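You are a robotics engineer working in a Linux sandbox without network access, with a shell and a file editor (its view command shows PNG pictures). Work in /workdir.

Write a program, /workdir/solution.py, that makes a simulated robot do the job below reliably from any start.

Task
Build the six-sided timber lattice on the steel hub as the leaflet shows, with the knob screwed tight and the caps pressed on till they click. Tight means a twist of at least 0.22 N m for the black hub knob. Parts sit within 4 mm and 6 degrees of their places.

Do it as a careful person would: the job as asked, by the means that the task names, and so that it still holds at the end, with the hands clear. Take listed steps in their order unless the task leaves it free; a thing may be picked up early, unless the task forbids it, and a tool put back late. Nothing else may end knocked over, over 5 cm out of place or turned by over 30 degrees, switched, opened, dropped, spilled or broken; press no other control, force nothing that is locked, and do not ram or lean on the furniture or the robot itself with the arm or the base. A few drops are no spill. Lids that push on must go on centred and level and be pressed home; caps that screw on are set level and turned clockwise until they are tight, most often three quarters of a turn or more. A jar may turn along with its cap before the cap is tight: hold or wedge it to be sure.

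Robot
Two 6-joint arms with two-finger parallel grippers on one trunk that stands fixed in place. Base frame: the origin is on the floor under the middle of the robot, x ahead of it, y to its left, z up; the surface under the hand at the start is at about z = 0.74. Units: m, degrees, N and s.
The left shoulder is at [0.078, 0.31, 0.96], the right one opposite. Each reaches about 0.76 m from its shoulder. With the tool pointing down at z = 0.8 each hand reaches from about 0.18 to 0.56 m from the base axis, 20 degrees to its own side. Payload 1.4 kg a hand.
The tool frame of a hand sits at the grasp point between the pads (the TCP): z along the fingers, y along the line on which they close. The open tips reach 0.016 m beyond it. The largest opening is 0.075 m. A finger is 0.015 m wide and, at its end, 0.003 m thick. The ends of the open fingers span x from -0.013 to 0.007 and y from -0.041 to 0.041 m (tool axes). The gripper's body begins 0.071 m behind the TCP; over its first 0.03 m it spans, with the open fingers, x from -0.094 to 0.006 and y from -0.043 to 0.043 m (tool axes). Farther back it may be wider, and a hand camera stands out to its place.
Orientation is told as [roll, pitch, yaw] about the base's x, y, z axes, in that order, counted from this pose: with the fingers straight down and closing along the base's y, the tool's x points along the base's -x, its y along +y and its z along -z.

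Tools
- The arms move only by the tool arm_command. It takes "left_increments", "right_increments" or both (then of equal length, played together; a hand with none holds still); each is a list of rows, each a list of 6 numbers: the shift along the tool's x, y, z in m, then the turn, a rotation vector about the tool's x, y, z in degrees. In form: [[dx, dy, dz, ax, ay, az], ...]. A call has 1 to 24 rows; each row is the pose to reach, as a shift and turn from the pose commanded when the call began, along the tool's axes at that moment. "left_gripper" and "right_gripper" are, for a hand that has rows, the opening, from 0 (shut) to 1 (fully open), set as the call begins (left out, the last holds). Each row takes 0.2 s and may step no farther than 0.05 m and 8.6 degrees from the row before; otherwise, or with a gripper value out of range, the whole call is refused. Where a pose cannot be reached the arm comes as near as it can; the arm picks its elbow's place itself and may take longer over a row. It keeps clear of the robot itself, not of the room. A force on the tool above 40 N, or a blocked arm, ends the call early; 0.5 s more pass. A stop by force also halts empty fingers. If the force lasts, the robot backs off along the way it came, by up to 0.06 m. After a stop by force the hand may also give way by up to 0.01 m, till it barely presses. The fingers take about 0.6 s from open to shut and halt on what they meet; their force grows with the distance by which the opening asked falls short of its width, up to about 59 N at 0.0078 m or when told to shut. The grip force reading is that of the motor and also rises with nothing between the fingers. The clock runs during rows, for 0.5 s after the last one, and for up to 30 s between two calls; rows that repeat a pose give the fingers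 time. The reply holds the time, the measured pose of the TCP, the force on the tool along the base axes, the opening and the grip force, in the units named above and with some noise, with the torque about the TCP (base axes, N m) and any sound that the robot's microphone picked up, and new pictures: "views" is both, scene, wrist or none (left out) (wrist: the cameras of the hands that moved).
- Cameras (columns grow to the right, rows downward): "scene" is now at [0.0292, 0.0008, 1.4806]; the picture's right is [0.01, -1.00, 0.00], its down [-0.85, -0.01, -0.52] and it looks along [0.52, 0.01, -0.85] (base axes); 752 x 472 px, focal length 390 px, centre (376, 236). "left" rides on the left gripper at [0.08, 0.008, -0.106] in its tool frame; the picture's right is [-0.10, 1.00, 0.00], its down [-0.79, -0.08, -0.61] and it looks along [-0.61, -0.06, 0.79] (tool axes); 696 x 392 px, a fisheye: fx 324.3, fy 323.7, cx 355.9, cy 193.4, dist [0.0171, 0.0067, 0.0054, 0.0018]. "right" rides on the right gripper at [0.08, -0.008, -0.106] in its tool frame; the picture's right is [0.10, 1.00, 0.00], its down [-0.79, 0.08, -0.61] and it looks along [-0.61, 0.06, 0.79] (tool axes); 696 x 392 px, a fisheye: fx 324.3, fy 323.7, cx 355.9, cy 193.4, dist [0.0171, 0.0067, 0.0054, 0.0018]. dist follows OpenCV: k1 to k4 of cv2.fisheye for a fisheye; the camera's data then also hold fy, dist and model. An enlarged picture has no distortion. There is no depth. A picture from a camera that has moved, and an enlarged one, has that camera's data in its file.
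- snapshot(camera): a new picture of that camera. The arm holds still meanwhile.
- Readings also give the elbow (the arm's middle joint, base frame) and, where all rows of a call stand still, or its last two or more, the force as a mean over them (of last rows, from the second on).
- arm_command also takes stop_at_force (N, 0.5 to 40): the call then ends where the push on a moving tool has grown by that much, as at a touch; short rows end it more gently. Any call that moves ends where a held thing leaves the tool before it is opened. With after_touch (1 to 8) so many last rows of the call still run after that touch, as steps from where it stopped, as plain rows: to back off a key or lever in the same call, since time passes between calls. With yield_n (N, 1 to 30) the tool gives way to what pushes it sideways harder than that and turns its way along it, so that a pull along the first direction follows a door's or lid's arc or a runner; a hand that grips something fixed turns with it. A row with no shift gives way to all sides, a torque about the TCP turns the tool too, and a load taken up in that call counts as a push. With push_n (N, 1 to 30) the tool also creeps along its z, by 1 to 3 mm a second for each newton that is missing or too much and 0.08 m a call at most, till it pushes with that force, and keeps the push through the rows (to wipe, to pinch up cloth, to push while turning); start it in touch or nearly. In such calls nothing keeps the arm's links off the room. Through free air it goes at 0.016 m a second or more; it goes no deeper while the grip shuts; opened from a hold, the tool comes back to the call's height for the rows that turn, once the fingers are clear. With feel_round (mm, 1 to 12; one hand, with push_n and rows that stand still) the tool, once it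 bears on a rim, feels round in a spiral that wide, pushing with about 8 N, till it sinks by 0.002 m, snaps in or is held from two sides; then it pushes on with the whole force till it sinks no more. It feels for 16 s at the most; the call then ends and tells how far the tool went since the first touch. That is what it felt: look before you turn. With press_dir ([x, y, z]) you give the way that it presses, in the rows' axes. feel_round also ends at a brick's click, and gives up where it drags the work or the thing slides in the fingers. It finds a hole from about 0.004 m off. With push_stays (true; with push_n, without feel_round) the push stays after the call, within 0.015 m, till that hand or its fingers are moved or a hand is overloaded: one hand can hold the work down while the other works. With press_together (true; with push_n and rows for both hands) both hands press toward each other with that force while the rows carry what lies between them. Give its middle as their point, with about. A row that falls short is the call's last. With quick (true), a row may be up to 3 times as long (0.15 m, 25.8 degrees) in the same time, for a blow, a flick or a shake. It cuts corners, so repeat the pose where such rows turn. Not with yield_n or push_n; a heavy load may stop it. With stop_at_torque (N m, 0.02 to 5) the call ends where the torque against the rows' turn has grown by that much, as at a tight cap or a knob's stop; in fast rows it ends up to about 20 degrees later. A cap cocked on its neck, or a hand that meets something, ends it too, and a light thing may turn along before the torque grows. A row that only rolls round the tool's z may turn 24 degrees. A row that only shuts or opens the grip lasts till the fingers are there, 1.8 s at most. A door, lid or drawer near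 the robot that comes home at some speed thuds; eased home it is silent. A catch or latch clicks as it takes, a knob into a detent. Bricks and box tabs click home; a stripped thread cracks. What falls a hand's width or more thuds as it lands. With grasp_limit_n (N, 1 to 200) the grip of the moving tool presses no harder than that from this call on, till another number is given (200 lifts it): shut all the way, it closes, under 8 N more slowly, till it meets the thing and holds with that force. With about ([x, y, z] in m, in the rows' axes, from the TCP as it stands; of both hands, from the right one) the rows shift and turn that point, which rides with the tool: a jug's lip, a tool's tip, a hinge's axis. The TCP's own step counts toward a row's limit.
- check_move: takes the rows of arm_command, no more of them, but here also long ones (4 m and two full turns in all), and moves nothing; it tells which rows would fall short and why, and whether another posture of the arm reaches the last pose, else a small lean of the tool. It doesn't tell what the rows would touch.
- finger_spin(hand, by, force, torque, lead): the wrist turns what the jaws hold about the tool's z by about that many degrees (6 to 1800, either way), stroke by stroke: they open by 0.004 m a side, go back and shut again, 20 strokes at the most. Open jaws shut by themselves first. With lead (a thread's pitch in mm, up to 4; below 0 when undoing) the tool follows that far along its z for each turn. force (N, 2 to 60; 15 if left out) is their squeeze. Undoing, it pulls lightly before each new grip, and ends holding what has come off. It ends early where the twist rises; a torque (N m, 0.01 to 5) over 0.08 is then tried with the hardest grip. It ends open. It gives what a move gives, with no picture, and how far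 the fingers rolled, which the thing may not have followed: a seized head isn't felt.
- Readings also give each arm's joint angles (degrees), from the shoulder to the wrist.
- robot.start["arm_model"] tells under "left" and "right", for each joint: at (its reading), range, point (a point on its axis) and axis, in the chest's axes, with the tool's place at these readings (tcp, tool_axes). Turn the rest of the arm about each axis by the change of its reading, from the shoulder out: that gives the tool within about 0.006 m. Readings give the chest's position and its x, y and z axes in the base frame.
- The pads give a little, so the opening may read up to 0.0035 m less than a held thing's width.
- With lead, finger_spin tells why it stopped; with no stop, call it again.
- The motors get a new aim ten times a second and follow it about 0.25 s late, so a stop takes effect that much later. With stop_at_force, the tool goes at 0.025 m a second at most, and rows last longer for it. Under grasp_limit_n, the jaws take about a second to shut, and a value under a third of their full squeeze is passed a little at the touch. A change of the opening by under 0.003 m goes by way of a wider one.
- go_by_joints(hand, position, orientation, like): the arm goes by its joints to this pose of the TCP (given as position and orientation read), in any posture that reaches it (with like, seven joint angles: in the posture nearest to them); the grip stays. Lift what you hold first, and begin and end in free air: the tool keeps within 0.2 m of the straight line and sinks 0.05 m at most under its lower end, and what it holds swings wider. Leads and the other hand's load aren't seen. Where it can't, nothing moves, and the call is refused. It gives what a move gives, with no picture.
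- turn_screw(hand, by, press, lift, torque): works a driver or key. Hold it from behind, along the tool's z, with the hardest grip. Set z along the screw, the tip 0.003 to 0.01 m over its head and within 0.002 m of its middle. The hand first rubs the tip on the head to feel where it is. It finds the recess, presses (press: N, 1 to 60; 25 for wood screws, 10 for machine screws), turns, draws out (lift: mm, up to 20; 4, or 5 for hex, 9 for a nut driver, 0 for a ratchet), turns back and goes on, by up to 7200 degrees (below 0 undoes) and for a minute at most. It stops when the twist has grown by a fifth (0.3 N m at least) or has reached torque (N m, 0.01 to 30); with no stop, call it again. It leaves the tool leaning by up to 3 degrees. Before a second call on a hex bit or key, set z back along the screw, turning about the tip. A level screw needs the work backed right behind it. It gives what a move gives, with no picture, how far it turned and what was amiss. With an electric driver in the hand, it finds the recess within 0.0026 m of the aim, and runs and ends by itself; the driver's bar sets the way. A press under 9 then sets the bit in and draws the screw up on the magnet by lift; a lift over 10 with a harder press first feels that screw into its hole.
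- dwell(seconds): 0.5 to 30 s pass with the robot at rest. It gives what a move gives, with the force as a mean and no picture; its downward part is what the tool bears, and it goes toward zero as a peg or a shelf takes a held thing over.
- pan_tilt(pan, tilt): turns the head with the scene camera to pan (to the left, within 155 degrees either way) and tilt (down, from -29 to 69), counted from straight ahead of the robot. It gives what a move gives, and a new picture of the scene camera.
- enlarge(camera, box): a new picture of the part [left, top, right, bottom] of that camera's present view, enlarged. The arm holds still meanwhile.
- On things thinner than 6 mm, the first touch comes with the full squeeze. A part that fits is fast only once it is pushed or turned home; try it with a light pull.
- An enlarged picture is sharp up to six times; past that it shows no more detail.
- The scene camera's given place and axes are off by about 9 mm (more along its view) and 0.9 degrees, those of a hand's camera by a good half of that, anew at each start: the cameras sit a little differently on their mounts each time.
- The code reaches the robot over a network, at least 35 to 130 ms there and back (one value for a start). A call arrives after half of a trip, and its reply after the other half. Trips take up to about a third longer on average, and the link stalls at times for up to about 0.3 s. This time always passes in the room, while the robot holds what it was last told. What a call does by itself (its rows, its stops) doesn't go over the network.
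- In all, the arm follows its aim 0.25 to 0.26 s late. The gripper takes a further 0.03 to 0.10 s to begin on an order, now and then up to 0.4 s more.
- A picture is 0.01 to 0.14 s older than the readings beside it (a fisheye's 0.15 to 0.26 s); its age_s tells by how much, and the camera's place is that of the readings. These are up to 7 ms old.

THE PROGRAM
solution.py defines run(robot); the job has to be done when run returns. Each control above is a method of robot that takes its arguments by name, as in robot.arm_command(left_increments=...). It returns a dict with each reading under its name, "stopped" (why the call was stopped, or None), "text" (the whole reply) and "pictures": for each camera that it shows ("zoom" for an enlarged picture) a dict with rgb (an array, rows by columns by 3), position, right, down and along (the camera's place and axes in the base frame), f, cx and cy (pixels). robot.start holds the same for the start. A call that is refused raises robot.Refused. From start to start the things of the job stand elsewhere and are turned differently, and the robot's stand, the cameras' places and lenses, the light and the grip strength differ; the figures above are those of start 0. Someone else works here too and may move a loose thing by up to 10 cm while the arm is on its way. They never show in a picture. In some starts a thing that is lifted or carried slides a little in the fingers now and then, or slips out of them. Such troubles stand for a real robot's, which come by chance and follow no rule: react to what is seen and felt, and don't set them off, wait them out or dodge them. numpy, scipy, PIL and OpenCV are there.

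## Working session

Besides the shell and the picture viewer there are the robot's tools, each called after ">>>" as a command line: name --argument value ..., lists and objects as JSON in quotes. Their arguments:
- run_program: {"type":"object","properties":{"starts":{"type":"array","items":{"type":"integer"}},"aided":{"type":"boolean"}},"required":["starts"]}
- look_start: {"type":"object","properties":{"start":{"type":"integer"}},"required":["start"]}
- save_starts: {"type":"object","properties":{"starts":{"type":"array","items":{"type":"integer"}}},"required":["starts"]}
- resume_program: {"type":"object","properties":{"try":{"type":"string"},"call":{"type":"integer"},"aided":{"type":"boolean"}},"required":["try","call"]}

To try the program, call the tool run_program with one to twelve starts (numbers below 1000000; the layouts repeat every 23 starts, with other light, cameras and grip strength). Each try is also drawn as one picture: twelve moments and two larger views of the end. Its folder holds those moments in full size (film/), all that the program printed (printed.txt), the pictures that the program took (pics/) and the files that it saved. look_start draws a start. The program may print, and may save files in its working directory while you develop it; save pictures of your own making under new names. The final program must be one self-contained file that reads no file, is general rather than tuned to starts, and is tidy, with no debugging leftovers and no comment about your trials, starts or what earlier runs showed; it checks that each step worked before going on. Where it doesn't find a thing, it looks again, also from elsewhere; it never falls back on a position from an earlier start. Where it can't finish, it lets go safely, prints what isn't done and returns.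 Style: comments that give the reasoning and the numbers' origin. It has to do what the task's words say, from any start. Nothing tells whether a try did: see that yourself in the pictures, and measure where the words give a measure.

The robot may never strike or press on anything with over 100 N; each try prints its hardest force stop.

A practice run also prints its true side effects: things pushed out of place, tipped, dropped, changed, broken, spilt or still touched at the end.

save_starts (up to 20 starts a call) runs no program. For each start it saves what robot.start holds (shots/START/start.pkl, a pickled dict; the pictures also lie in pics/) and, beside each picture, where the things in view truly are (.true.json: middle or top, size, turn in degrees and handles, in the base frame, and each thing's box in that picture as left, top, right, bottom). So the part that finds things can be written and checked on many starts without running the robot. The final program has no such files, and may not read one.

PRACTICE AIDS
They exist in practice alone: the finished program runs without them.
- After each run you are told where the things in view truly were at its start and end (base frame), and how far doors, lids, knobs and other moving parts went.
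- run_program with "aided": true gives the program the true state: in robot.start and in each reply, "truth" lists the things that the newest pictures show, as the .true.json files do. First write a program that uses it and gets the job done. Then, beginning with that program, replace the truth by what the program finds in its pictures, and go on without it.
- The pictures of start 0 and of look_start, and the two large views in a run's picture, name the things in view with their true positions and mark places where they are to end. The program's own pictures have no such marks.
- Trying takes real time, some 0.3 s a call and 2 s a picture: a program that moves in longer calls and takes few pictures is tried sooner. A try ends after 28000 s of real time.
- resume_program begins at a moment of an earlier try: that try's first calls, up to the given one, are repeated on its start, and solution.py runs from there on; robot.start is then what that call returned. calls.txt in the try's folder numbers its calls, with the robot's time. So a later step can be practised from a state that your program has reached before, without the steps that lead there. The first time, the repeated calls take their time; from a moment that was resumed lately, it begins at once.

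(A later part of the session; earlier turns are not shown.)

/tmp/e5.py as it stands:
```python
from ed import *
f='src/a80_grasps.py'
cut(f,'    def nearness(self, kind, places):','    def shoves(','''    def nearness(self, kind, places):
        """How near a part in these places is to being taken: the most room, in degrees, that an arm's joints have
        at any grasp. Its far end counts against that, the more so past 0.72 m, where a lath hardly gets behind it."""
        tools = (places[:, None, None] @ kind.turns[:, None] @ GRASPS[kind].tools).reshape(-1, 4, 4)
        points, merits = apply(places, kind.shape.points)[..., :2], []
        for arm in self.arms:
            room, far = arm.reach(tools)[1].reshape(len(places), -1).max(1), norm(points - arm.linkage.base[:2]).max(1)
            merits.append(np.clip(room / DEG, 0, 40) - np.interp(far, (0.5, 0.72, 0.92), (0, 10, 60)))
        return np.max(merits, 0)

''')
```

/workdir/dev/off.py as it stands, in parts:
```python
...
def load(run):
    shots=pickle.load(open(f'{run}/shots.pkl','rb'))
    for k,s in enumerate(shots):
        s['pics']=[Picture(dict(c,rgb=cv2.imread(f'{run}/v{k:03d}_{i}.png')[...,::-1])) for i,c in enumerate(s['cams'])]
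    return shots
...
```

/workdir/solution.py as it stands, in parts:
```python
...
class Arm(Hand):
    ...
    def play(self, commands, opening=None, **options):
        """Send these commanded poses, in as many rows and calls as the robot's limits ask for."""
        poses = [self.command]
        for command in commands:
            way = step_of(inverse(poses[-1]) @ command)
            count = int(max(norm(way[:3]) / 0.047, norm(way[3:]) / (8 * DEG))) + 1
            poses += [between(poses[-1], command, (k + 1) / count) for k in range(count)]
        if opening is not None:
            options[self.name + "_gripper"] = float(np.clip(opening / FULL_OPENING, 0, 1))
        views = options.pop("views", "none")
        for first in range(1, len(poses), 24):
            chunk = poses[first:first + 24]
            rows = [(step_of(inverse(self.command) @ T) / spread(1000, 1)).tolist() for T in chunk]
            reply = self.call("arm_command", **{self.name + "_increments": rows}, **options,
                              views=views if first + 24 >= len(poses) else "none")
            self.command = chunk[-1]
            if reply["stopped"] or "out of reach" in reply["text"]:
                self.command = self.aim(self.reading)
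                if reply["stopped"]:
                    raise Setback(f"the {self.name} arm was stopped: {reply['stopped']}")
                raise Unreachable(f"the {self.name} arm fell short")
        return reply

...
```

```bash
cd /workdir; sed -n 1,345p src/a80_grasps.py
```

```text
# ----------------------------------------------------------------------------
# Grasps, seats, and the choice of the next move
# ----------------------------------------------------------------------------

PLAY = 6 * MM   # between each open finger and the part


def grasp_pose(x, y, yaw, tilt, floor):
    """The tool's pose on a part: closing level, its fingers leaning forward (away from the
    camera) by tilt, the pads' ends at x, y and their lowest corner at the height floor."""
    rotation = spin(yaw)[:3, :3] @ turn(-tilt * Y) @ FINGERS_DOWN
    height = floor + FINGER_TIP * np.cos(tilt) + 6.5 * MM * abs(np.sin(tilt))
    return pose(rotation, np.r_[(x, y) - 11 * MM * rotation[:2, 2], height])


class Grasps:
    """The ways to hold one kind, apart from those that only differ by one of its turns.
    Costs are counted so that 1 is a little worse and 6 as bad as one more move."""

    TILTS = np.array([0, 12, -12, 24, -22, -30, 36, 46, 54, 60, 66]) * DEG

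    def __init__(self, kind, grips):
        """A grip is x, y, yaw, floor, width, cost, and the most tilt at which it can seat the part."""
        self.kind, rows = kind, []
        for (x, y, yaw, floor, width, cost, steepest), tilt in itertools.product(grips, self.TILTS):
            tool = grasp_pose(x, y, yaw, tilt, floor)
            if kind.shape.gap(self.hand(tool, width)).min() > 0.5 * MM and self.clears_bench(tool, width):
                rows.append((tool, width, cost + (tilt / (30 * DEG)) ** 2, abs(tilt) <= steepest))
        self.tools, self.widths, self.costs, self.seating = map(np.array, zip(*rows))

    @staticmethod
    def hand(tool, width):
        return apply(tool, HAND_POINTS[:, :3] + np.outer(HAND_POINTS[:, 3] * (width + PLAY), Y))

    def clears_bench(self, tool, width):
        return (self.hand(tool, width)[:, 2] > np.where(HAND_POINTS[:, 2] < -20 * MM, 8 * MM, 0.5 * MM)).all()

    def rolled(self, least):
        """The same grasps of a tipped part after a roll about the closing line, by at least so many
        degrees toward upright: set down like that, it falls onto its next side. Costs are extra."""
        table, kind = copy.copy(self), self.kind
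        table.tools, table.costs = self.tools.copy(), np.full(len(self.tools), np.inf)
        for (k, tool), roll, way in itertools.product(enumerate(self.tools), (58, 66, 76, 82, 90), (-1, 1)):
            landing = kind.resting(turn(way * roll * DEG * tool[:3, 1]))
            gain = (lean_of(kind.tipping) - lean_of(landing @ kind.tipping)) / DEG
            if gain > max(roll, least) - 1 and self.clears_bench(landing @ tool, self.widths[k]):
                table.tools[k], table.costs[k] = landing @ tool, (90 - roll) / 5
        return table


def make_grasps():
    # Bars are best held in the middle, where a push on a peg can't swivel them between the pads.
    spoke = [(x * MM, 0, yaw, 8 * MM, 22 * MM, ((x + 15) / 35) ** 2, 40 * DEG if -32 < x < 32 else -1)
             for x in (-62, -45, -30, -15, 0, 15, 30, 62) for yaw in (0, np.pi)]
    # By its pin a spoke can be taken from any side, and with the arm stretched out nearly level.
    spoke += [(SPOKE_PIN, 0, yaw * DEG, floor * MM, 2 * PIN_RADIUS, cost, -1)
              for yaw in range(0, 360, 20) for floor, cost in ((32, 4), (44, 6))]
    lath = [(x * MM, 0, 0, 1.5 * MM, 24 * MM, (x / 35) ** 2, 40 * DEG if abs(x) < 50 else -1) for x in range(-75, 76, 15)]
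    hub = [(0, 0, yaw * DEG, floor + 2 * MM, 2 * PIN_RADIUS, cost, -1)
           for yaw in (0, 15, 30, 45) for floor, cost in ((PEG_TOP, 0), (SPOKE_HEIGHT, 3))]
    grips = {HUB: hub, SPOKE: spoke, LATH: lath, KNOB: [(-3 * MM, 0, 0, 8 * MM, 41 * MM, 0, 0)],
             CAP: [(0, 0, 0, 2.5 * MM, 19 * MM, 0, 40 * DEG)], CAP_ON_TOP: [(0, 0, 0, 3 * MM, 19 * MM, 0, -1)],
             CAP_ON_SIDE: [(2 * MM, 0, yaw * DEG, 3 * MM, 19 * MM, 0, -1) for yaw in (0, 180)]
             + [(0, 0, yaw * DEG, 4 * MM, CAP_HEIGHT, 1, -1) for yaw in (90, 270)]}
    for kind in SPOKES_ON_SIDE:
        pin, body = apply(kind.tipping, [(SPOKE_PIN, 0, 48 * MM), (0, 0, SPOKE_HEIGHT / 2)])[:, :2]
        grips[kind] = ([(*pin, yaw * DEG, 4 * MM, 2 * PIN_RADIUS, 0, -1) for yaw in (90, 270)]
                       + [(x * MM, body[1], yaw, 6 * MM, SPOKE_HEIGHT, 0, -1) for x in (-25, 0, 25) for yaw in (0, np.pi)])
    return {kind: Grasps(kind, listed) for kind, listed in grips.items()}


def make_rakes():
    """Where shut fingers can reach over a bar that lies across their way, and pull it nearer."""
    def behind(sides, floor):
        return [(x * MM, side * y * MM, side * yaw * DEG, floor, 0, (y - 20) / 4 + ((yaw - 90) / 40) ** 2, -1)
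                for side in sides for x in (-60, -30, 0, 30, 60) for y in (20, 26, 32) for yaw in range(30, 151, 20)]

    return {LATH: Grasps(LATH, behind([1], 2 * MM)), SPOKE: Grasps(SPOKE, behind([1, -1], 15 * MM))}


GRASPS, RAKES = make_grasps(), make_rakes()
# A cap falls back upright from a lean of 50 degrees and a spoke from 35; a cap has a chamfer on
# which it may stay at 66 degrees from upside down.
ROLLED = {kind: GRASPS[kind].rolled(least)
          for kind, least in ((CAP_ON_SIDE, 58), (CAP_ON_TOP, 76), *((kind, 76) for kind in SPOKES_ON_SIDE))}


def shoved(part, starts, ways):
    """Where a part slides to when a lath's end, facing along the y of these places, is drawn along
    these ways. Pushed off its middle, a thing turns as if its friction lay at its mean radius."""
    shape, places = part.kind.shape, np.linalg.inv(starts) @ part.pose
    radius, rows = norm(shape.points[:, :2]).mean(), np.arange(len(starts))
    face = box_points(np.linspace(-LATH_SIDE, LATH_SIDE, 5), [0], (4 * MM, 12 * MM))
    for share in np.linspace(0, 1, 70):
        points = (face + share * ways[:, None] @ starts[:, :3, :3] - places[:, None, :3, 3]) @ places[:, :3, :3]
        deepest = points[rows, shape.gap(points.reshape(-1, 3)).reshape(len(rows), -1).argmin(1)]
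        gaps = shape.gap(deepest)
        x, y = unit(np.transpose([gaps - shape.gap(deepest + 0.1 * MM * axis) for axis in (X, Y)])).T
        lever = (deepest[:, 0] * y - deepest[:, 1] * x) / radius
        ahead = np.maximum(-gaps, 0) / (1 + lever ** 2)
        places = places @ flat(ahead * x, ahead * y, ahead * lever / radius)
    return starts @ places


class Seat:
    """A part's place on the hub, and the leaflet's step that fills it."""

    def __init__(self, step, kind, number, local, travel):
        self.step, self.kind, self.number, self.local = step, kind, number, local
        self.travel = travel   # how far the part slides down its pins
        # One that misses them stays up by that much, and pictures tell heights to some 2 mm.
        self.tolerance = np.clip(travel / 4, 2.5 * MM, 5 * MM)
        self.part = None


def make_seats():
    seats = [Seat(3, KNOB, 0, shift(z=SPOKE_HEIGHT), STUD_TOP - SPOKE_HEIGHT)]
    for number in range(6):
        ray, layer = spin(number * 60 * DEG), number % 2
        height = SPOKE_HEIGHT + layer * LATH_HEIGHT
        chord = ray @ spin(30 * DEG) @ flat(PIN_CIRCLE * np.cos(30 * DEG), 0, 90 * DEG, height)
        seats += [Seat(2, SPOKE, number, ray @ shift(SPOKE_CIRCLE), PEG_TOP - 8.1 * MM),
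                  Seat(4 + layer, LATH, number, chord, PIN_TOP - height),
                  Seat(6, CAP, number, ray @ shift(PIN_CIRCLE, 0, CAP_SEAT), PIN_TOP - CAP_SEAT)]
    return sorted(seats, key=lambda seat: seat.step)


class Move:
    """One thing done with one part: the action is the name of the Fitter's method for it."""

    def __init__(self, action, cost, arm, part, table, grasp, taken, put=None, seat=None, place=None):
        self.action, self.cost, self.arm, self.part = action, cost, arm, part
        self.seat, self.place = seat, place
        self.push = None   # of a sweep: the part to push, the lath's first place, its shift, the outcome
        self.setbacks = 0
        self.clicks = np.inf   # of a mount: how many had been heard when the part was in the hand
        self.choice, self.width = (grasp, taken), table.widths[grasp]
        self.grasp = part.kind.turns[taken] @ table.tools[grasp]               # the tool's pose on the part
        self.turn = np.eye(4) if put is None else put @ inverse(self.grasp)    # the part's pose on its seat or place


def cheapest(moves):
    return min(filter(None, moves), key=lambda move: move.cost, default=None)


class Planner:
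    """Chooses the next move from what is known now."""

    EXTRA_MOVE = 6
    CLEARING = LATTICE_RADIUS + 30 * MM   # the lattice, and room for a finger beside it

    def __init__(self, arms, bench, parts, seats, site=None):
        self.arms, self.bench, self.seats, self.site = arms, bench, seats, site
        self.hub, self.bare = parts[0], not any(seat.part for seat in seats)
        self.loose = [part for part in parts[1:] if part.known and part.seat is None]
        self.room = Room(bench, arms, [part for part in parts if part.known])
        self.takes = {}

    @staticmethod
    def postures(arm, tools):
        """The cost of the arm's posture; it must also be able to lift the tool by 3 cm."""
        shape, tools = tools.shape[:-2], tools.reshape(-1, 4, 4)
        joints, room = arm.reach(tools)
        fit = np.flatnonzero(room > 2 * DEG)
        costs = np.full(len(tools), np.inf)
        least = np.minimum(room[fit], arm.reach(shift(z=0.03) @ tools[fit])[1])
        costs[fit] = (3 * ramp(room[fit], 35 * DEG, 0) ** 2 + (joints[fit, 5] / (2 * np.pi / 3)) ** 2
                      + np.where(least < 0, np.inf, 6 * ramp(least, 10 * DEG, 0)))
        return costs.reshape(shape)

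    def rate(self, arm, table, places, grasps, ignore=None):
        """For each place and grasp the least cost, and the turn of the part that has it. With
        ignore left out, only the arm's reach counts, not what is in the hand's way."""
        tools = places[:, None, None] @ table.kind.turns @ table.tools[grasps, None]
        costs = self.postures(arm, tools)
        fit = np.nonzero(np.isfinite(costs))
        if ignore is not None and len(fit[0]):
            widths = table.widths[grasps][fit[1]]
            gaps = np.min([self.room.hand_gaps(arm, shift(z=lift) @ tools[fit], widths + play, ignore)
                           for play, lift in ((0, 0), (2 * PLAY, 0), (2 * PLAY, 0.02))], 0)
            costs[fit] += np.where(gaps > 0, 4 * ramp(gaps, 10 * MM, 0) ** 2, np.inf)
        return costs.min(2), costs.argmin(2)

    def caught(self, part, places):
        """Whether something over these places would keep the part from being lifted."""
        gaps = np.array([self.room.load_gaps(part.kind, shift(z=z) @ places, [part]) for z in np.arange(6) * 8 * MM])
        return gaps.min(0) < np.minimum(gaps[0], 0) - 2 * MM

    def taking(self, arm, part):
        """The grasps with which this arm can take the part where it lies: indices, costs, turns."""
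        if (arm, part) not in self.takes:
            table = GRASPS[part.kind]
            costs, turns = self.rate(arm, table, part.pose[None], np.arange(len(table.tools)), [part])
            tools = part.kind.turns[turns[0]] @ table.tools
            for snagged in [grasp for other, grasp in part.snags if other is arm]:
                unlike = norm(tools[:, :3, 3] - snagged[:3, 3]) + 0.05 * norm(tools[:, :3, :3] - snagged[:3, :3]).max(1)
                costs += 3 * ramp(unlike, 0.04, 0)
            grasps = np.flatnonzero(np.isfinite(costs[0]) & ~self.caught(part, part.pose[None]))
            self.takes[arm, part] = grasps, (costs[0] + table.costs)[grasps], turns[0, grasps]
        return self.takes[arm, part]

    def seating(self, seats):
        """For each arm, seat and grasp, the cost and the turn at which the seat can be filled."""
        table, places = GRASPS[seats[0].kind], self.site @ np.array([seat.local for seat in seats])
        size = len(self.arms), len(seats), len(table.tools)
        costs, turns = np.full(size, np.inf), np.zeros(size, int)
        # What lies loose in the lattice's place will be gone by then.
        ignore = [part for part in self.room.things if (self.in_the_way(part) if part in self.loose else not self.hub_in_place())]
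        for k, arm in enumerate(self.arms):
            rated = self.rate(arm, table, places, np.flatnonzero(table.seating), ignore)
            costs[k][:, table.seating], turns[k][:, table.seating] = rated
        # A hard seat has to be filled all the same, so the best way to fill it costs 2 at most.
        return costs - np.clip((costs + table.costs).min((0, 2)) - 2, 0, 50)[:, None], turns

    def hub_in_place(self):
        return norm(self.hub.pose[:2, 3] - self.site[:2, 3]) < 1e-6

    def off_site(self, kind, places):
        """How near a part in this place, or in each of these, comes to the lattice's middle."""
        return norm(apply(places, kind.shape.points)[..., :2] - self.site[:2, 3]).min(-1)

    def in_the_way(self, part, radius=CLEARING):
        return self.off_site(part.kind, part.pose) < radius

    def nearest_site(self):
        """All pins must be over the bench when their caps are pressed on, and clear of the robot's plate."""
        return max(self.bench.corners()[:, 0].min() + PIN_CIRCLE, 0.37)

    def cramped(self, sites):
        """The cost of these sites' nearness to the bench's edge and to the leaflet."""
        depth, between_ends = self.bench.behind_leaflet(sites[:, :2, 3])
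        leaflet = np.maximum(-depth, -between_ends)
        return 100 * (ramp(self.nearest_site() - sites[:, 0, 3], 0.001, 0.02) + ramp(leaflet, 0.21, 0.15) ** 2)

    def choose_site(self):
        """Where to build: the arms should reach all seats, and few things should have to give way."""
        xs = self.nearest_site() + np.arange(0, 0.07, 0.015)
        sites = np.concatenate([[self.hub.pose], flat(*grid(xs, np.arange(-0.12, 0.121, 0.02), np.arange(0, 60, 10) * DEG), TABLE)])
        costs = self.EXTRA_MOVE * (np.arange(len(sites)) > 0) + self.cramped(sites)
        for part in self.loose:
            if part.kind is not SPOKE:
                distances = norm(apply(part.pose, part.kind.shape.points)[:, :2] - sites[:, None, :2, 3]).min(1)
                costs += self.EXTRA_MOVE * ramp(distances, self.CLEARING + 0.01, self.CLEARING - 0.005)
        for seat in self.seats:
            table = GRASPS[seat.kind]
            grasps = np.flatnonzero(table.seating & (table.costs < 2))
            side = np.sign(np.median([part.pose[1, 3] for part in self.loose if part.kind is seat.kind] or [0]))
            costs += np.min([(self.rate(arm, table, sites @ seat.local, grasps)[0] + table.costs[grasps]).min(1)
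                             + self.EXTRA_MOVE * (arm.side == -side) for arm in self.arms], 0).clip(0, 50)
        # The fewer of the ways round the knob a hand can reach, the more strokes it needs.
        knob = sites[:, None] @ shift(z=SPOKE_HEIGHT) @ spin(np.arange(24) * 15 * DEG) @ GRASPS[KNOB].tools[0]
        strokes = [(arm.reach(knob.reshape(-1, 4, 4))[1] > 8 * DEG).reshape(len(sites), -1).sum(1) for arm in self.arms]
        return sites[np.argmin(costs + self.EXTRA_MOVE * ramp(np.max(strokes, 0), 12, 4))]

    def to_seat(self, seats):
        """The best direct move onto one of the seats that are due, of a plan that fills them all."""
        parts = [part for part in self.loose if part.kind is seats[0].kind]
        moves = {}
        for arm, seat_costs, seat_turns in zip(self.arms, *self.seating(seats)):
            for row, part in enumerate(parts):
                grasps, costs, turns = self.taking(arm, part)
                for column, seat in enumerate(seats if len(grasps) else ()):
                    total = costs + seat_costs[column, grasps]
                    best, known = total.argmin(), moves.get((row, column))
                    if total[best] < (known.cost if known else 2 * self.EXTRA_MOVE):
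                        put = part.kind.turns[seat_turns[column, grasps[best]]] @ GRASPS[part.kind].tools[grasps[best]]
                        moves[row, column] = Move("mount", total[best], arm, part, GRASPS[part.kind], grasps[best], turns[best],
                                                  put, seat=seat)
        table = np.outer(np.ones(len(parts)), [self.EXTRA_MOVE * (4 if seat.step == seats[0].step else 2) for seat in seats])
        for pair, move in moves.items():
            table[pair] = move.cost
        planned = [moves[pair] for pair in zip(*linear_sum_assignment(table)) if pair in moves]
        due = [move for move in planned if move.seat.step == seats[0].step and self.room.load_gaps(
            move.part.kind, (self.site @ move.seat.local)[None], set(self.room.things) - set(self.loose) | {move.part}) > 5 * MM]
        return min(due, key=lambda move: move.cost - 10 * self.in_the_way(move.part), default=None)

    def to_place(self, part, places, bonus=0.0, rolled=None):
        """The best move of a part to one of these places on the bench, each with its own extra cost."""
        table, extra, moves = GRASPS[part.kind], bonus + np.zeros(len(places)), []
        puts = rolled or table
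        for arm in self.arms:
            grasps, costs, turns = self.taking(arm, part)
            costs = costs + (rolled.costs[grasps] if rolled else 0)
            keep = np.argsort(costs)[:min(24, np.isfinite(costs).sum())]
            if not len(keep) or not len(places):
                continue
            grasps, costs, turns = grasps[keep], costs[keep], turns[keep]
            hopeful = np.argsort(extra + (costs + self.rate(arm, puts, places, grasps)[0]).min(1))[:12]
            put_costs, put_turns = self.rate(arm, puts, places[hopeful], grasps, [part])
            total = extra[hopeful, None] + costs + put_costs
            row, column = np.unravel_index(total.argmin(), total.shape)
            if np.isfinite(total[row, column]):
                put = part.kind.turns[put_turns[row, column]] @ puts.tools[grasps[column]]
                moves.append(Move("carry", total[row, column], arm, part, table, grasps[column], turns[column], put,
                                  place=places[hopeful[row]]))
        return cheapest(moves)

    def prospects(self, kind, places, wishes, ignore=None):
        """For each place and wish, the least cost of taking a part from there for that wish.
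        The wishes are given as what they cost with each arm (first axis) and grasp (last axis)."""
        result = np.full((len(places), wishes.shape[1]), 3.0 * self.EXTRA_MOVE)
        for arm, costs in zip(self.arms, wishes):
            grasps = np.flatnonzero(costs.min(0) < self.EXTRA_MOVE)
            if len(grasps) and len(places):
                taking = self.rate(arm, GRASPS[kind], places, grasps, ignore)[0]
                result = np.minimum(result, (taking[:, None] + costs[:, grasps]).min(2))
        return result

    def on_bench(self, kind, places):
        """Whether these places are well on the bench, and in the head's view."""
        points = apply(places, kind.shape.points)[..., :2]
        return (self.bench.inside(points).min(1) > 15 * MM) & self.bench.in_view(places[:, :2, 3], self.bench.eye())

    def aside(self, part, must=None, shun=None):
        """A move to a free place outside the lattice's, from where the part can go straight to most
        seats of its kind. If it must fulfil a wish from there, it is taken again at once, so a place
        inside will do at a pinch. Around shun, a tool's pose, there has to be room for the hand.
        A tipped part is rolled toward upright, or else put where it can be."""
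        kind = part.kind
        places = flat(*RANDOM.uniform((0.22, -0.65, 0), (0.65, 0.65, 2 * np.pi), (5000, 3)).T, TABLE)
        places = places[self.on_bench(kind, places)]
        gaps, inside = self.room.load_gaps(kind, places, [part]), self.off_site(kind, places) < self.CLEARING + 8 * MM
        free = np.flatnonzero((gaps > 12 * MM) & (~inside | (must is not None)))[:400]
        places, gaps, inside = places[free], gaps[free], inside[free]
        seats = [seat for seat in self.seats if seat.kind is kind.upright and seat.part is None]
        costs = self.prospects(kind.upright, places, self.seating(seats)[0] + GRASPS[kind.upright].costs).mean(1)
        costs += 4 * ramp(gaps, Room.FAR, 12 * MM) + 3 * norm(places[:, :2, 3] - part.pose[:2, 3]) + self.EXTRA_MOVE * inside
        if shun is not None:
            costs += 20 * ramp(norm(places[:, :2, 3] - shun[:2, 3]), 0.3, 0.2)
        if kind in ROLLED:
            move = self.to_place(part, places, costs, ROLLED[kind])
            if move:
                return move
            must = np.tile(ROLLED[kind].costs, (2, 1))
        if must is not None and np.isfinite(must.min()):
            # What is in the hand's way takes long to work out, so that is done for the likeliest places only.
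            wish = must[:, None] - must.min()
            prospects = self.prospects(kind, places, wish)[:, 0] + 2
            likely = np.argsort(costs + 3 * prospects)[:40]
            prospects[likely] = self.prospects(kind, places[likely], wish, [part])[:, 0]
            costs += 3 * prospects
            # If one move doesn't bring it to a place that will do, it must bring it 5 cm nearer to one.
            hopeless = prospects >= 3 * self.EXTRA_MOVE
            if hopeless.all():
```

```bash
cd /workdir; sed -n 346,545p src/a80_grasps.py; cat src/a60_bench.py
```

```text
                return None
            goal = places[~hopeless][costs[~hopeless].argmin(), :2, 3]
            ways = norm(places[:, :2, 3] - goal)
            costs += 30 * hopeless * ways
            costs[hopeless & (ways > norm(part.pose[:2, 3] - goal) - 0.05)] = np.inf
        for _ in range(4):
            move = self.to_place(part, places, costs)
            if not move or not self.shut_off(kind, move.place):
                break
            costs += 2 * self.EXTRA_MOVE * (norm(places[:, :2, 3] - move.place[:2, 3]) < 0.03)
        return move

    def put_away(self, move):
        """A move to the bench for the part that is in the hand for that move."""
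        for arm in self.arms:
            grasps, turns = np.array([move.choice] * (arm is move.arm), int).reshape(-1, 2).T
            self.takes[arm, move.part] = grasps, np.zeros(len(grasps)), turns
        return self.aside(move.part)

    def make_way(self, part):
        """A move of what keeps the hand from taking or raking this part."""
        tables = [tables[part.kind] for tables in (GRASPS, RAKES) if part.kind in tables]
        for table, arm in itertools.product(tables, self.arms):
            costs, turns = self.rate(arm, table, part.pose[None], np.arange(len(table.tools)), self.loose)
            best = np.argmin(costs[0] + table.costs)
            tool = part.pose @ part.kind.turns[turns[0, best]] @ table.tools[best]
            for other in self.loose if np.isfinite(costs[0, best]) else ():
                gap = Room(self.bench, self.arms, [other]).hand_gaps(arm, tool[None], table.widths[best] + 2 * PLAY)[0]
                move = other is not part and gap < 3 * MM and self.aside(other, shun=tool)
                if move:
                    return move
        return None

    def rake(self, part):
        """A pull that brings a bar nearer; the move's place is where the bar should come to."""
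        moves = []
        for arm in self.arms if part.kind in RAKES else ():
            table = RAKES[part.kind]
            grasps = np.arange(len(table.tools))
            costs, turns = self.rate(arm, table, part.pose[None], grasps, [])
            for way, length in itertools.product((0, 0.5, -0.5), (0.07, 0.04)):
                place = shift(*apply(spin(way), length * unit((arm.linkage.base - part.pose[:3, 3]) * (1, 1, 0)))) @ part.pose
                total = costs[0] + table.costs + abs(way) - 50 * length
                total += 8 * ramp(self.room.load_gaps(part.kind, place[None], [part])[0], 10 * MM, -5 * MM)
                # The fingers must be behind the bar, as seen along the pull.
                sides = (part.kind.turns[turns[0]] @ table.tools)[:, 1, 3] * (inverse(part.pose) @ place)[1, 3]
                total[sides >= 0] = np.inf
                if np.isfinite(total.min()):
                    best = total.argmin()
                    moves.append(Move("rake", total[best], arm, part, table, best, turns[0, best], place=place))
        return cheapest(moves)

    def beyond(self, kind, place):
        """Whether no hand could take a part there but at full stretch, even with the other loose ones gone."""
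        table = GRASPS[kind]
        return all(norm(place[:2, 3] - arm.linkage.base[:2]) > 0.5 for arm in self.arms) and all(
            self.rate(arm, table, place[None], np.arange(len(table.tools)), self.loose)[0].min() > 7 for arm in self.arms)

    def shut_off(self, kind, place):
        """Whether that will be so once the whole lattice stands in front of it: to reach far, a hand has to lie low."""
        later = copy.copy(self)
        later.room = Room(self.bench, self.arms, [])
        later.room.things = {seat: (seat.kind.shape, self.site @ seat.local) for seat in self.seats}
        return self.off_site(kind, place) > self.CLEARING and later.beyond(kind, place)

    def nearness(self, kind, places):
        """How near a part in these places is to being taken: the most room, in degrees, that an arm's joints have
        at any grasp. Its far end counts against that, the more so past 0.72 m, where a lath hardly gets behind it."""
        tools = (places[:, None, None] @ kind.turns[:, None] @ GRASPS[kind].tools).reshape(-1, 4, 4)
        points, merits = apply(places, kind.shape.points)[..., :2], []
        for arm in self.arms:
            room, far = arm.reach(tools)[1].reshape(len(places), -1).max(1), norm(points - arm.linkage.base[:2]).max(1)
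            merits.append(np.clip(room / DEG, 0, 40) - np.interp(far, (0.5, 0.72, 0.92), (0, 10, 60)))
        return np.max(merits, 0)

    def shoves(self, part):
        """Ways to draw a part nearer with a hanging lath: its first places, its shifts, the outcomes and their costs.
        The lath pulls with its face, or goes sideways with its edge to turn a bar that points away."""
        points, rows = apply(part.pose, part.kind.shape.points), []
        courses = np.radians([(angle, 0) for angle in range(-45, 46, 15)] + [(angle, -angle) for angle in (-80, -55, 55, 80)])
        for arm, (angle, skew), lean in itertools.product(self.arms, courses, np.arange(10, 41, 10) * DEG):
            dx, dy = arm.linkage.base[:2] - part.pose[:2, 3]
            frame = flat(0, 0, np.arctan2(dy, dx) + angle - 90 * DEG, TABLE)   # its y is the way of the pull
            x, y, z = apply(inverse(frame), points).T
            # The lath's end stands on the bench, and its top leans toward the arm, over the part.
            hanging = pose(turn(-lean * X) @ np.c_[UP, X, Y]) @ shift(LATH_END, 0, -LATH_HEIGHT)
            behind = y - z * np.tan(lean) * np.cos(skew) - LATH_SIDE * abs(np.sin(skew)) - 0.015
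            for offset in np.unique(np.linspace(0.5, -0.5, 7) * max(np.ptp(x) - 0.04, 0)) + (x.min() + x.max()) / 2:
                start = frame @ flat(offset, behind[abs(x - offset) < LATH_SIDE + 0.01].min(), skew)
                rows.append((start, start @ hanging, frame[:3, 1], 3.0 * (skew != 0)))
        starts, blades, pulls, costs = map(np.array, zip(*rows))
        # With the lath, no hand reaches farther than 0.87 m from the arm's foot.
        near = np.min([norm(starts[:, :2, 3] - arm.linkage.base[:2]) for arm in self.arms], 0) < 0.87
        free = np.repeat(np.flatnonzero(near & (self.room.load_gaps(LATH, blades) > 5 * MM)), 3)
        if not len(free):
            return [[]] * 4
        blades, lengths = blades[free], np.resize((0.08, 0.13, 0.18), len(free))
        ways = lengths[:, None] * pulls[free]
        ends = shoved(part, starts[free], ways)
        gains = self.nearness(part.kind, ends) - self.nearness(part.kind, part.pose[None])
        # Other loose parts may be pushed along, but not the laths, one of which goes back to its place.
        soft = [other for other in self.loose if other.kind is not LATH] + [part]
        hard, easy = (np.min([self.room.load_gaps(part.kind, shift(*(-back * ways.T)) @ ends, ignore) for back in (0, 0.25)], 0)
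                      for ignore in (soft, [part]))
        good = (gains > 4) & (hard > 15 * MM) & self.on_bench(part.kind, ends)
        return blades[good], ways[good], ends[good], (costs[free] + 4 * ramp(easy, 0.02, 0) - gains / 4 + 10 * lengths)[good]

    def sweep(self, part):
        """A pull with a lath, held by its end, for a part that is out of reach; or a move of a lath to where it can be taken so."""
        helpers, table = [other for other in self.loose if other.kind is LATH and other is not part], GRASPS[LATH]
        blades, ways, ends, costs = self.shoves(part)
        must, pushes = np.full((2, len(table.tools)), np.inf), {}
        for (k, arm), grasp in itertools.product(enumerate(self.arms), np.flatnonzero(table.tools[:, 0, 3] > 0.055)):
            if len(blades):
                rated, turns = self.rate(arm, table, blades, [grasp], [])
                totals = costs + rated[:, 0]
                for row in np.argsort(totals)[:min(12, np.isfinite(totals).sum())]:
                    blade = blades[row] @ LATH.turns[turns[row, 0]]
                    tools = shift(*np.outer(ways[row], np.linspace(0, 1, 9))) @ blade @ table.tools[grasp]
                    reached = arm.reach(tools)[1].min() > 2 * DEG
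                    if reached and self.room.hand_gaps(arm, tools, table.widths[grasp], [part]).min() > 3 * MM:
                        must[k, grasp], pushes[arm, grasp] = totals[row], (blade, ways[row], ends[row])
                        break
        moves = []
        for (k, arm), helper in itertools.product(enumerate(self.arms), helpers if pushes else ()):
            for grasp, cost, taken in zip(*self.taking(arm, helper)):
                if cost - table.costs[grasp] + must[k, grasp] < must.min() + 2 * self.EXTRA_MOVE:
                    moves.append(Move("sweep", cost + must[k, grasp], arm, helper, table, grasp, taken, place=helper.pose))
                    blade, way, end = pushes[arm, grasp]
                    moves[-1].push = part, blade @ inverse(LATH.turns[taken]), way, end
        return cheapest(moves) or cheapest(self.aside(helper, must) for helper in (helpers if pushes else ()))

    def drag(self, way):
        """A slide of the whole lattice along the bench, by its knob or else by the stud."""
        handle = next(seat.part for seat in self.seats if seat.kind is KNOB) or self.hub
        table, place, moves = GRASPS[handle.kind], shift(*way) @ handle.pose, []
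        for arm, taken in itertools.product(self.arms, range(len(handle.kind.turns))):
            tools = np.array([handle.pose, place])[:, None] @ handle.kind.turns[taken] @ table.tools
            costs = self.postures(arm, tools).sum(0) + table.costs
            costs[self.room.hand_gaps(arm, tools[0], table.widths + 2 * PLAY, [handle]) < 0] = np.inf
            if np.isfinite(costs.min()):
                moves.append(Move("drag", costs.min(), arm, handle, table, costs.argmin(), taken, place=place))
        return cheapest(moves)

    def uncover(self, part):
        """A drag of the lattice off a part that has come to lie under it or close behind it."""
        if self.bare or not (self.in_the_way(part) or self.beyond(part.kind, part.pose)):
            return None
        angles, lengths = grid(np.arange(24) * 15 * DEG, (0.02, 0.035, 0.05, 0.07))
        ways, table = np.c_[np.cos(angles), np.sin(angles), 0 * angles] * lengths[:, None], GRASPS[part.kind]
        # Against the lattice, it is as if the part went the other way.
        stages = [shift(*(-share * ways.T)) @ part.pose for share in np.linspace(0, 1, 6)]
        gaps = np.array([self.room.load_gaps(part.kind, places, self.loose) for places in stages])
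        costs = np.min([self.rate(arm, table, stages[-1], np.arange(len(table.tools)), self.loose)[0] + table.costs
                        for arm in self.arms], 0).min(1)
        if np.isinf(costs.min()) and not self.in_the_way(part):
            return None
        costs = costs.clip(0, 50) + 50 * self.caught(part, stages[-1]) + 10 * (gaps.min(0) < np.minimum(gaps[0], 0) - MM)
        return self.drag(ways[np.argmin(costs + 40 * lengths + self.cramped(shift(*ways.T) @ self.site) / 5)])

    def tidy(self, part):
        """A move toward getting this part to a proper place on the bench."""
        return self.aside(part) or self.rake(part) or self.make_way(part) or self.uncover(part)

    def fetch(self, part):
        """A move for this part if it is out of reach, or is going to be."""
        if self.beyond(part.kind, part.pose):
            return self.rake(part) or self.sweep(part)
        return self.aside(part) if self.shut_off(part.kind, part.pose) else None

    def next_move(self, fetch=True):
        """The move that is due, or None if the hand can't take any of the parts that are."""
        seats = [seat for seat in self.seats if seat.part is None]
        seats = [seat for seat in seats if seat.kind is seats[0].kind]
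        fallen = sorted((part for part in self.loose if part.perched or part.kind in ROLLED), key=lambda part: -part.pose[2, 3])
        blocking = [part for part in self.loose if self.in_the_way(part)]
        # Parts that are due can go straight to their seats, if only the hub gets to its place.
        if self.hub_in_place():
            blocking = [part for part in blocking if part.kind is not seats[0].kind]
        elif self.bare:
            blocking = [part for part in blocking if part.kind is not SPOKE or self.in_the_way(part, HUB_RADIUS + 15 * MM)]
        # What is out of reach is fetched early, while there are laths to do it with and room to pass one over.
        for remedy, parts in ((self.tidy, fallen), (self.fetch, self.loose if fetch else []), (self.tidy, blocking)):
            move = next(filter(None, map(remedy, parts)), None)
            if move:
                return move
        if not self.hub_in_place():
            move = self.to_place(self.hub, self.site[None]) if self.bare else self.drag((self.site - self.hub.pose)[:2, 3])
            return move or self.make_way(self.hub)
        move = self.to_seat(seats)
        if move:
            return move
        parts = [part for part in self.loose if part.kind is seats[0].kind]
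        parts = [part for part in parts if self.in_the_way(part)] or parts
        must = self.seating([seat for seat in seats if seat.step == seats[0].step])[0].min(1) + GRASPS[seats[0].kind].costs
        for way_out in (lambda part: self.aside(part, must), self.rake, self.make_way, self.uncover, self.sweep):
            move = cheapest(map(way_out, parts))
            if move:
                return move
        return None

# ----------------------------------------------------------------------------
# The bench and the leaflet that stands on it
# ----------------------------------------------------------------------------

class Bench:
    """The bench's corners and the leaflet's foot. They are kept as pixels of the head's camera,
    so that they follow what is learnt about that camera later on."""

    CELL = 4 * MM

    def __init__(self, picture, camera):
        self.picture, self.camera = picture, camera
        xs, ys = np.arange(0.05, 1.2, self.CELL), np.arange(-1, 1, self.CELL)
        cells = np.transpose(grid(xs, ys, [TABLE]))
        pixels = self.pixels(cells)
        blue, pale, dark = (picture.sample(picture.tones[name], pixels.reshape(len(xs), -1, 2)) > 0.5
                            for name in ("bench", "lath", "spoke"))
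        # A row of parts may cut the blue in two, so their colours join it up.
        joined = ndimage.binary_closing(blue | pale | dark, np.ones((3, 3)))
        blue &= self.largest(joined & picture.inside(pixels).reshape(blue.shape), 7)
        corners = cv2.boxPoints(cv2.minAreaRect(cells[blue.ravel(), :2].astype(np.float32)))
        self.corner_pixels = self.pixels(np.c_[corners, np.full(4, TABLE)])
        # The leaflet is the only thing on the bench that is more than 12 cm across. It leans
        # back, so its nearest edge in the picture is its foot.
        sheet = self.largest(~blue & (self.inside(cells[:, :2]) > 0).reshape(blue.shape), 31)
        self.foot_pixels = None
        if sheet.any():
            columns = np.flatnonzero(sheet.any(0))
            x, y = xs[sheet.argmax(0)[columns]], ys[columns]
            near = x < np.median(x) + 0.03
            for tolerance in (15 * MM, 8 * MM, 8 * MM):
                line = np.polyfit(y[near], x[near], 1)
                near = abs(np.polyval(line, y) - x) < tolerance
            ends = y[near][[0, -1]]
            self.foot_pixels = self.pixels(np.c_[np.polyval(line, ends), ends, np.full(2, TABLE)])

    @staticmethod
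    def largest(mask, width):
        """The largest patch of the mask that is at least so many cells wide."""
        labels, _ = ndimage.label(cv2.morphologyEx(mask.astype(np.uint8), cv2.MORPH_OPEN, np.ones((width, width)),
                                                   borderValue=0))
        return labels == 1 + np.argmax(np.bincount(labels.ravel(), minlength=2)[1:])

    def eye(self):
        return self.picture.pose @ stepped(self.camera.belief.x[self.camera.index])

    def pixels(self, points):
        return self.picture.project(apply(inverse(self.eye()), points))

    def corners(self):
        return self.picture.ground(self.eye(), self.corner_pixels)[:, :2]

    def inside(self, points):
        """How far these points (x, y) are inside the bench's edges."""
        corners = self.corners()
        middles = (corners + np.roll(corners, 1, 0)) / 2
        inward = unit(corners.mean(0) - middles)
        return (points @ inward.T - (middles * inward).sum(1)).min(-1)

    def behind_leaflet(self, points):
        """How far these points (x, y) are behind the leaflet's foot, and how far between its ends."""
        if self.foot_pixels is None:
            return np.full((2,) + points.shape[:-1], -1.0)
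        ends = self.picture.ground(self.eye(), self.foot_pixels)[:, :2]
        along, offsets = unit(ends[1] - ends[0]), points - ends.mean(0)
        return offsets @ (along[1], -along[0]), norm(ends[1] - ends[0]) / 2 - abs(offsets @ along)

    def in_view(self, points, camera):
        """Whether a part may be seen at these points: the leaflet's drawings of parts don't count."""
        depth, between_ends = self.behind_leaflet(points)
        eye = camera[:2, 3]
        at_foot = points + (eye - points) * (np.maximum(depth, 0) / (depth - self.behind_leaflet(eye)[0]))[:, None]
        # Rising toward the camera, the sheet covers a wedge that widens a little faster than the rays do.
        covered = (depth > 0) & (np.maximum(between_ends, self.behind_leaflet(at_foot)[1]) > 0)
        return (self.inside(points) > 0) & ~covered
```

```bash
cd /workdir; ls runs/037_start13/pics/*.png | tail -40 | xargs -n1 basename | tr '\n' ' '; echo; tail -60 runs/037_start13/calls.txt | tr '\n' ';' | sed 's/arm_command/a/g'; grep -l check_move dev/* runs/*/solution.py 2>/dev/null | head -8; cat dev/mont.py
```

```text
547_right.png 548_right.png 553_right.png 556_right.png 560_right.png 565_right.png 566_right.png 567_right.png 571_right.png 573_right.png 576_right.png 581_right.png 582_right.png 584_right.png 591_right.png 593_right.png 599_right.png 604_right.png 607_scene.png 608_zoom.png 609_left.png 610_left.png 615_left.png 617_left.png 623_left.png 628_left.png 632_right.png 633_right.png 640_right.png 642_right.png 647_right.png 652_right.png 654_right.png 655_right.png 662_scene.png 663_zoom.png 665_left.png 666_zoom.png 670_right.png 671_right.png 
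585 1225.2 s a;586 1227.0 s a;587 1228.9 s a;588 1230.4 s a;589 1231.6 s a;590 1233.8 s a;591 1235.2 s a;592 1236.2 s a;593 1237.4 s a;594 1238.4 s a;595 1239.6 s a;596 1241.0 s a;597 1243.2 s a;598 1250.2 s a;599 1252.6 s a;600 1255.0 s a;601 1257.4 s a;602 1258.6 s a;603 1261.6 s a;604 1263.6 s a;605 1269.4 s a;606 1271.6 s a;607 1272.7 s pan_tilt;608 1272.8 s enlarge;609 1279.1 s a;610 1281.5 s a;611 1281.9 s enlarge;612 1288.7 s a;613 1290.4 s a;614 1296.0 s a;615 1297.9 s a;616 1300.6 s a;617 1302.9 s a;618 1304.9 s a;619 1305.9 s a;620 1307.3 s a;621 1308.1 s a;622 1309.1 s a;623 1310.5 s a;624 1311.3 s a;625 1312.2 s a;626 1313.6 s a;627 1314.4 s a;628 1315.4 s a;629 1316.6 s a;630 1317.4 s a;631 1318.4 s a;632 1319.8 s a;633 1320.5 s a;634 1321.5 s a;635 1322.9 s a;636 1323.7 s a;637 1324.7 s a;638 1326.1 s a;639 1326.9 s a;640 1327.8 s a;641 1329.2 s a;642 1330.8 s a;643 1336.8 s a;644 1339.5 s a;dev/e4.py
dev/e5.py
dev/final_037.py
runs/007_start1/solution.py
runs/007_start2/solution.py
runs/007_start4/solution.py
runs/008_start0/solution.py
runs/008_start1/solution.py
import sys
from PIL import Image, ImageDraw
def mont(files,cols,out,w=None):
    ims=[Image.open(f).convert('RGB') for f in files]
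    if w: ims=[i.resize((w,int(i.height*w/i.width)),Image.LANCZOS) for i in ims]
    W=max(i.width for i in ims);H=max(i.height for i in ims)
    M=Image.new('RGB',(W*cols,H*((len(ims)+cols-1)//cols)))
    for k,(i,f) in enumerate(zip(ims,files)):
        ImageDraw.Draw(i).text((3,3),f.split('/')[-1],fill=(255,255,0));M.paste(i,((k%cols)*W,(k//cols)*H))
    M.save(out)
if __name__=='__main__': mont(sys.argv[3:],int(sys.argv[1]),'/tmp/m.png',int(sys.argv[2]) or None)
```

```bash
cd /workdir; ls runs/037_start13/pics/*.png | sed -n 20,75p | xargs -n1 basename | tr '\n' ' '; echo; sed -n 26,75p runs/037_start13/calls.txt | tr '\n' ';' | sed 's/arm_command/a/g'; echo; cat dev/e5.py | head -40; cut -c1-260 runs/008_start0/printed.txt | head -30
```

```text
021_zoom.png 022_zoom.png 023_zoom.png 024_zoom.png 025_zoom.png 026_left.png 028_zoom.png 029_left.png 031_zoom.png 034_left.png 035_zoom.png 038_right.png 040_zoom.png 041_right.png 043_zoom.png 046_right.png 047_zoom.png 056_scene.png 057_zoom.png 058_zoom.png 061_left.png 062_zoom.png 063_left.png 065_left.png 071_right.png 072_right.png 075_right.png 076_right.png 084_right.png 091_right.png 093_right.png 099_right.png 108_left.png 109_left.png 116_left.png 125_right.png 126_right.png 131_right.png 139_left.png 141_left.png 145_left.png 148_left.png 155_left.png 161_left.png 163_left.png 165_left.png 170_left.png 173_left.png 179_left.png 184_left.png 187_left.png 188_left.png 194_left.png 196_left.png 202_left.png 208_left.png 
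26 22.1 s enlarge;27 27.7 s a;28 27.8 s enlarge;29 33.5 s a;30 35.4 s a;31 35.6 s enlarge;32 40.5 s a;33 45.7 s a;34 45.8 s enlarge;35 50.8 s a;36 50.9 s enlarge;37 56.7 s a;38 58.7 s a;39 58.7 s enlarge;40 64.4 s a;41 65.8 s a;42 71.3 s a;43 76.8 s a;44 79.8 s a;45 80.8 s pan_tilt;46 81.0 s enlarge;47 81.1 s enlarge;48 87.6 s a;49 89.6 s a;50 89.9 s enlarge;51 93.8 s a;52 97.4 s a;53 103.0 s a;54 104.4 s a;55 109.8 s a;56 110.9 s a;57 114.9 s a;58 122.1 s a;59 123.8 s a;60 126.0 s a;61 128.3 s a;62 129.5 s a;63 131.1 s a;64 132.5 s a;65 137.9 s a;66 139.3 s a;67 142.2 s a;68 143.2 s a;69 144.5 s a;70 145.9 s a;71 152.3 s a;72 153.7 s a;73 156.0 s a;74 158.2 s a;75 159.7 s a;
def run(robot):
    import re
    b=Bot(robot);t0=time.time();rng=np.random.default_rng(int(abs(robot.start['pictures']['scene']['f'])*100));probe=[]
    def gbj(h,T):
        o=Ro.from_matrix(T[:3,:3]@R_DOWN).as_euler('xyz',degrees=True)
        try: r=b.call('go_by_joints',hand=h,position=list(map(float,T[:3,3])),orientation=list(map(float,o)));b.extra(r);return True
        except robot.Refused as e: print('refused',e);return False
    try:
        for h,s in(('left',1),('right',-1)):
            for g,T in((1,tool([.36,s*.3,.93],0)),(.4,tool([.40,s*.12,.88],-s*60,-10))):
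                gbj(h,T)
                b.call('arm_command',**{h+'_increments':[[0]*6]*4,h+'_gripper':g})
                shoot(b,h,[(206,110,506,380)],'f%.2f'%g)
            base=tool([.36,s*.3,.85],0);gbj(h,base)
            for i in range(30):
                y=s*rng.uniform(-.15,.6);z=rng.choice([.757,.77,.8,.85,.9]);az=np.degrees(np.arctan2(y-s*.3,.2))
                yaw=az+rng.uniform(-95,95);pitch=rng.choice([0,0,rng.uniform(-35,25)]);rows=[];Ts=[]
                for x in np.arange(.38,.07,-.02):
                    Ts.append(tool([x,y,z],yaw,pitch));D=inv(base)@Ts[-1];rows.append([float(a) for a in np.r_[D[:3,3],Ro.from_matrix(D[:3,:3]).as_rotvec(degrees=True)]])
                try: probe.append((h,Ts,b.call('check_move',**{h+'_increments':rows})['text']))
                except robot.Refused as e: pass
            gbj(h,tool([.12,s*.58,1.0],s*60))
        p=b.call('pan_tilt',pan=0,tilt=58)['pictures']['scene']
        d=np.array([.15,0,.74])-p['position'];r1=int(p['cy']+p['f']*(d@p['down'])/(d@p['along']))
        shoot(b,'scene',[(x,y,x+252,y+158) for y in(r1-314,r1-158) for x in(0,250,500)],'park')
    finally: b.save();pickle.dump(probe,open('probe.pkl','wb'));print('wall',time.time()-t0)
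wall 85.22975063323975
```

```bash
cd /workdir; ls runs/037_start12/pics/*.png | tail -32 | xargs -n1 basename | tr '\n' ' '; P=runs/037_start13/pics; python3 dev/mont.py 2 696 $P/046_right.png $P/047_zoom.png $P/056_scene.png $P/041_right.png $(ls runs/037_start12/pics/*left.png | tail -1) runs/037_start12/pics/034_left.png; cat $P/046_right.json
```

```text
220_left.png 222_left.png 229_left.png 234_left.png 235_left.png 236_left.png 245_left.png 247_left.png 254_left.png 259_left.png 260_left.png 261_left.png 268_scene.png 269_zoom.png 271_left.png 272_left.png 280_scene.png 281_zoom.png 283_left.png 284_left.png 289_scene.png 290_zoom.png 292_left.png 293_left.png 299_scene.png 300_zoom.png 302_left.png 303_left.png 311_scene.png 312_zoom.png 314_left.png 315_left.png {"position": [0.2932, -0.2264, 0.9454], "right": [0.6587, 0.7519, -0.0296], "down": [0.3927, -0.3099, 0.8659], "along": [0.6418, -0.5819, -0.4994], "f": 324.3, "cx": 355.9, "cy": 193.4, "fy": 323.7, "dist": [0.0171, 0.0067, 0.0054, 0.0018], "model": "fisheye", "age_s": 0.204}Traceback (most recent call last):
  File "/workdir/dev/mont.py", line 11, in <module>
    if __name__=='__main__': mont(sys.argv[3:],int(sys.argv[1]),'/tmp/m.png',int(sys.argv[2]) or None)
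                             ~~~~^^^^^^^^^^^^^^^^^^^^^^^^^^^^^^^^^^^^^^^^^^^^^^^^^^^^^^^^^^^^^^^^^^^^^
  File "/workdir/dev/mont.py", line 4, in mont
    ims=[Image.open(f).convert('RGB') for f in files]
         ~~~~~~~~~~^^^
    fp = builtins.open(filename, "rb")
FileNotFoundError: [Errno 2] No such file or directory: 'runs/037_start12/pics/034_left.png'
```

View /tmp/m.png

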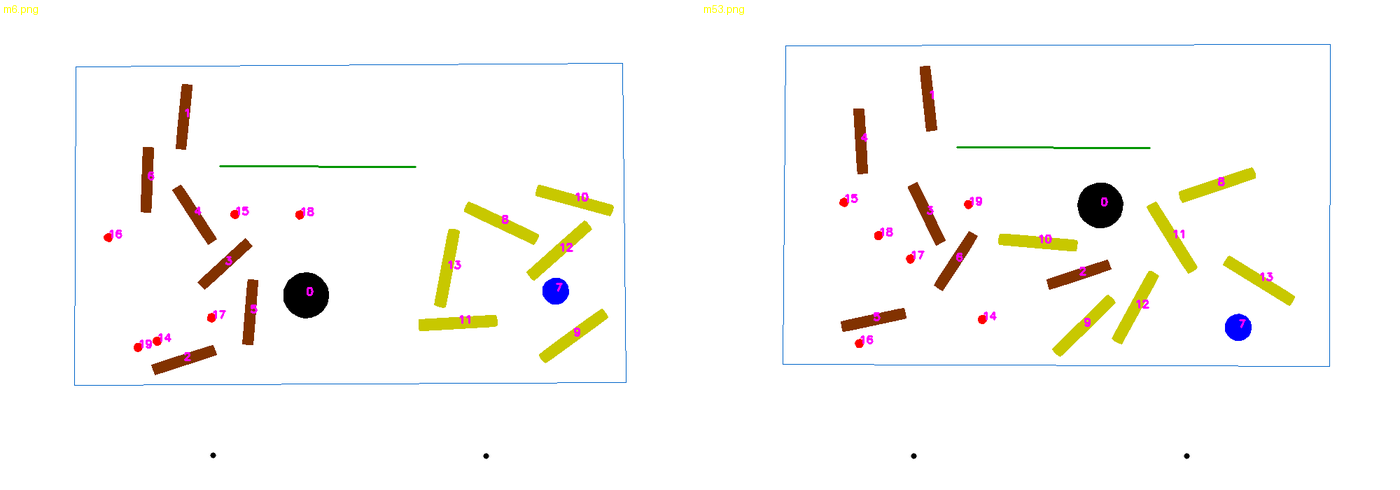

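```bash
cd /workdir; P=runs/037_start13/pics; python3 dev/mont.py 2 640 $P/046_right.png $P/047_zoom.png $P/056_scene.png $P/041_right.png runs/037_start12/pics/314_left.png runs/037_start12/pics/315_left.png; cat runs/037_start12/pics/315_left.json; ls runs/*/probe.pkl | wc -l; python3 - <<'E'
import pickle,glob
p=pickle.load(open(glob.glob('runs/008*/probe.pkl')[0],'rb'))
for h,T,t in p[:3]: print(h,T[0][:3,3],t[:700])
E
```

```text
{"position": [0.13, 0.4118, 0.9501], "right": [0.1352, 0.9886, -0.0657], "down": [0.9226, -0.1014, 0.3722], "along": [0.3613, -0.111, -0.9259], "f": 324.3, "cx": 355.9, "cy": 193.4, "fy": 323.7, "dist": [0.0171, 0.0067, 0.0054, 0.0018], "model": "fisheye", "age_s": 0.203}12
left [0.38       0.41492022 0.85      ] left hand would fall short: row 12, 13, 14, 15, 16 (row 12: the arm would meet the robot's body; short by 0.023 m and 0.0 degrees; no clear posture reaches the last pose from here)
left [0.38       0.47013898 0.8       ] every row is in reach
left [0.38       0.50660084 0.9       ] every row is in reach
```

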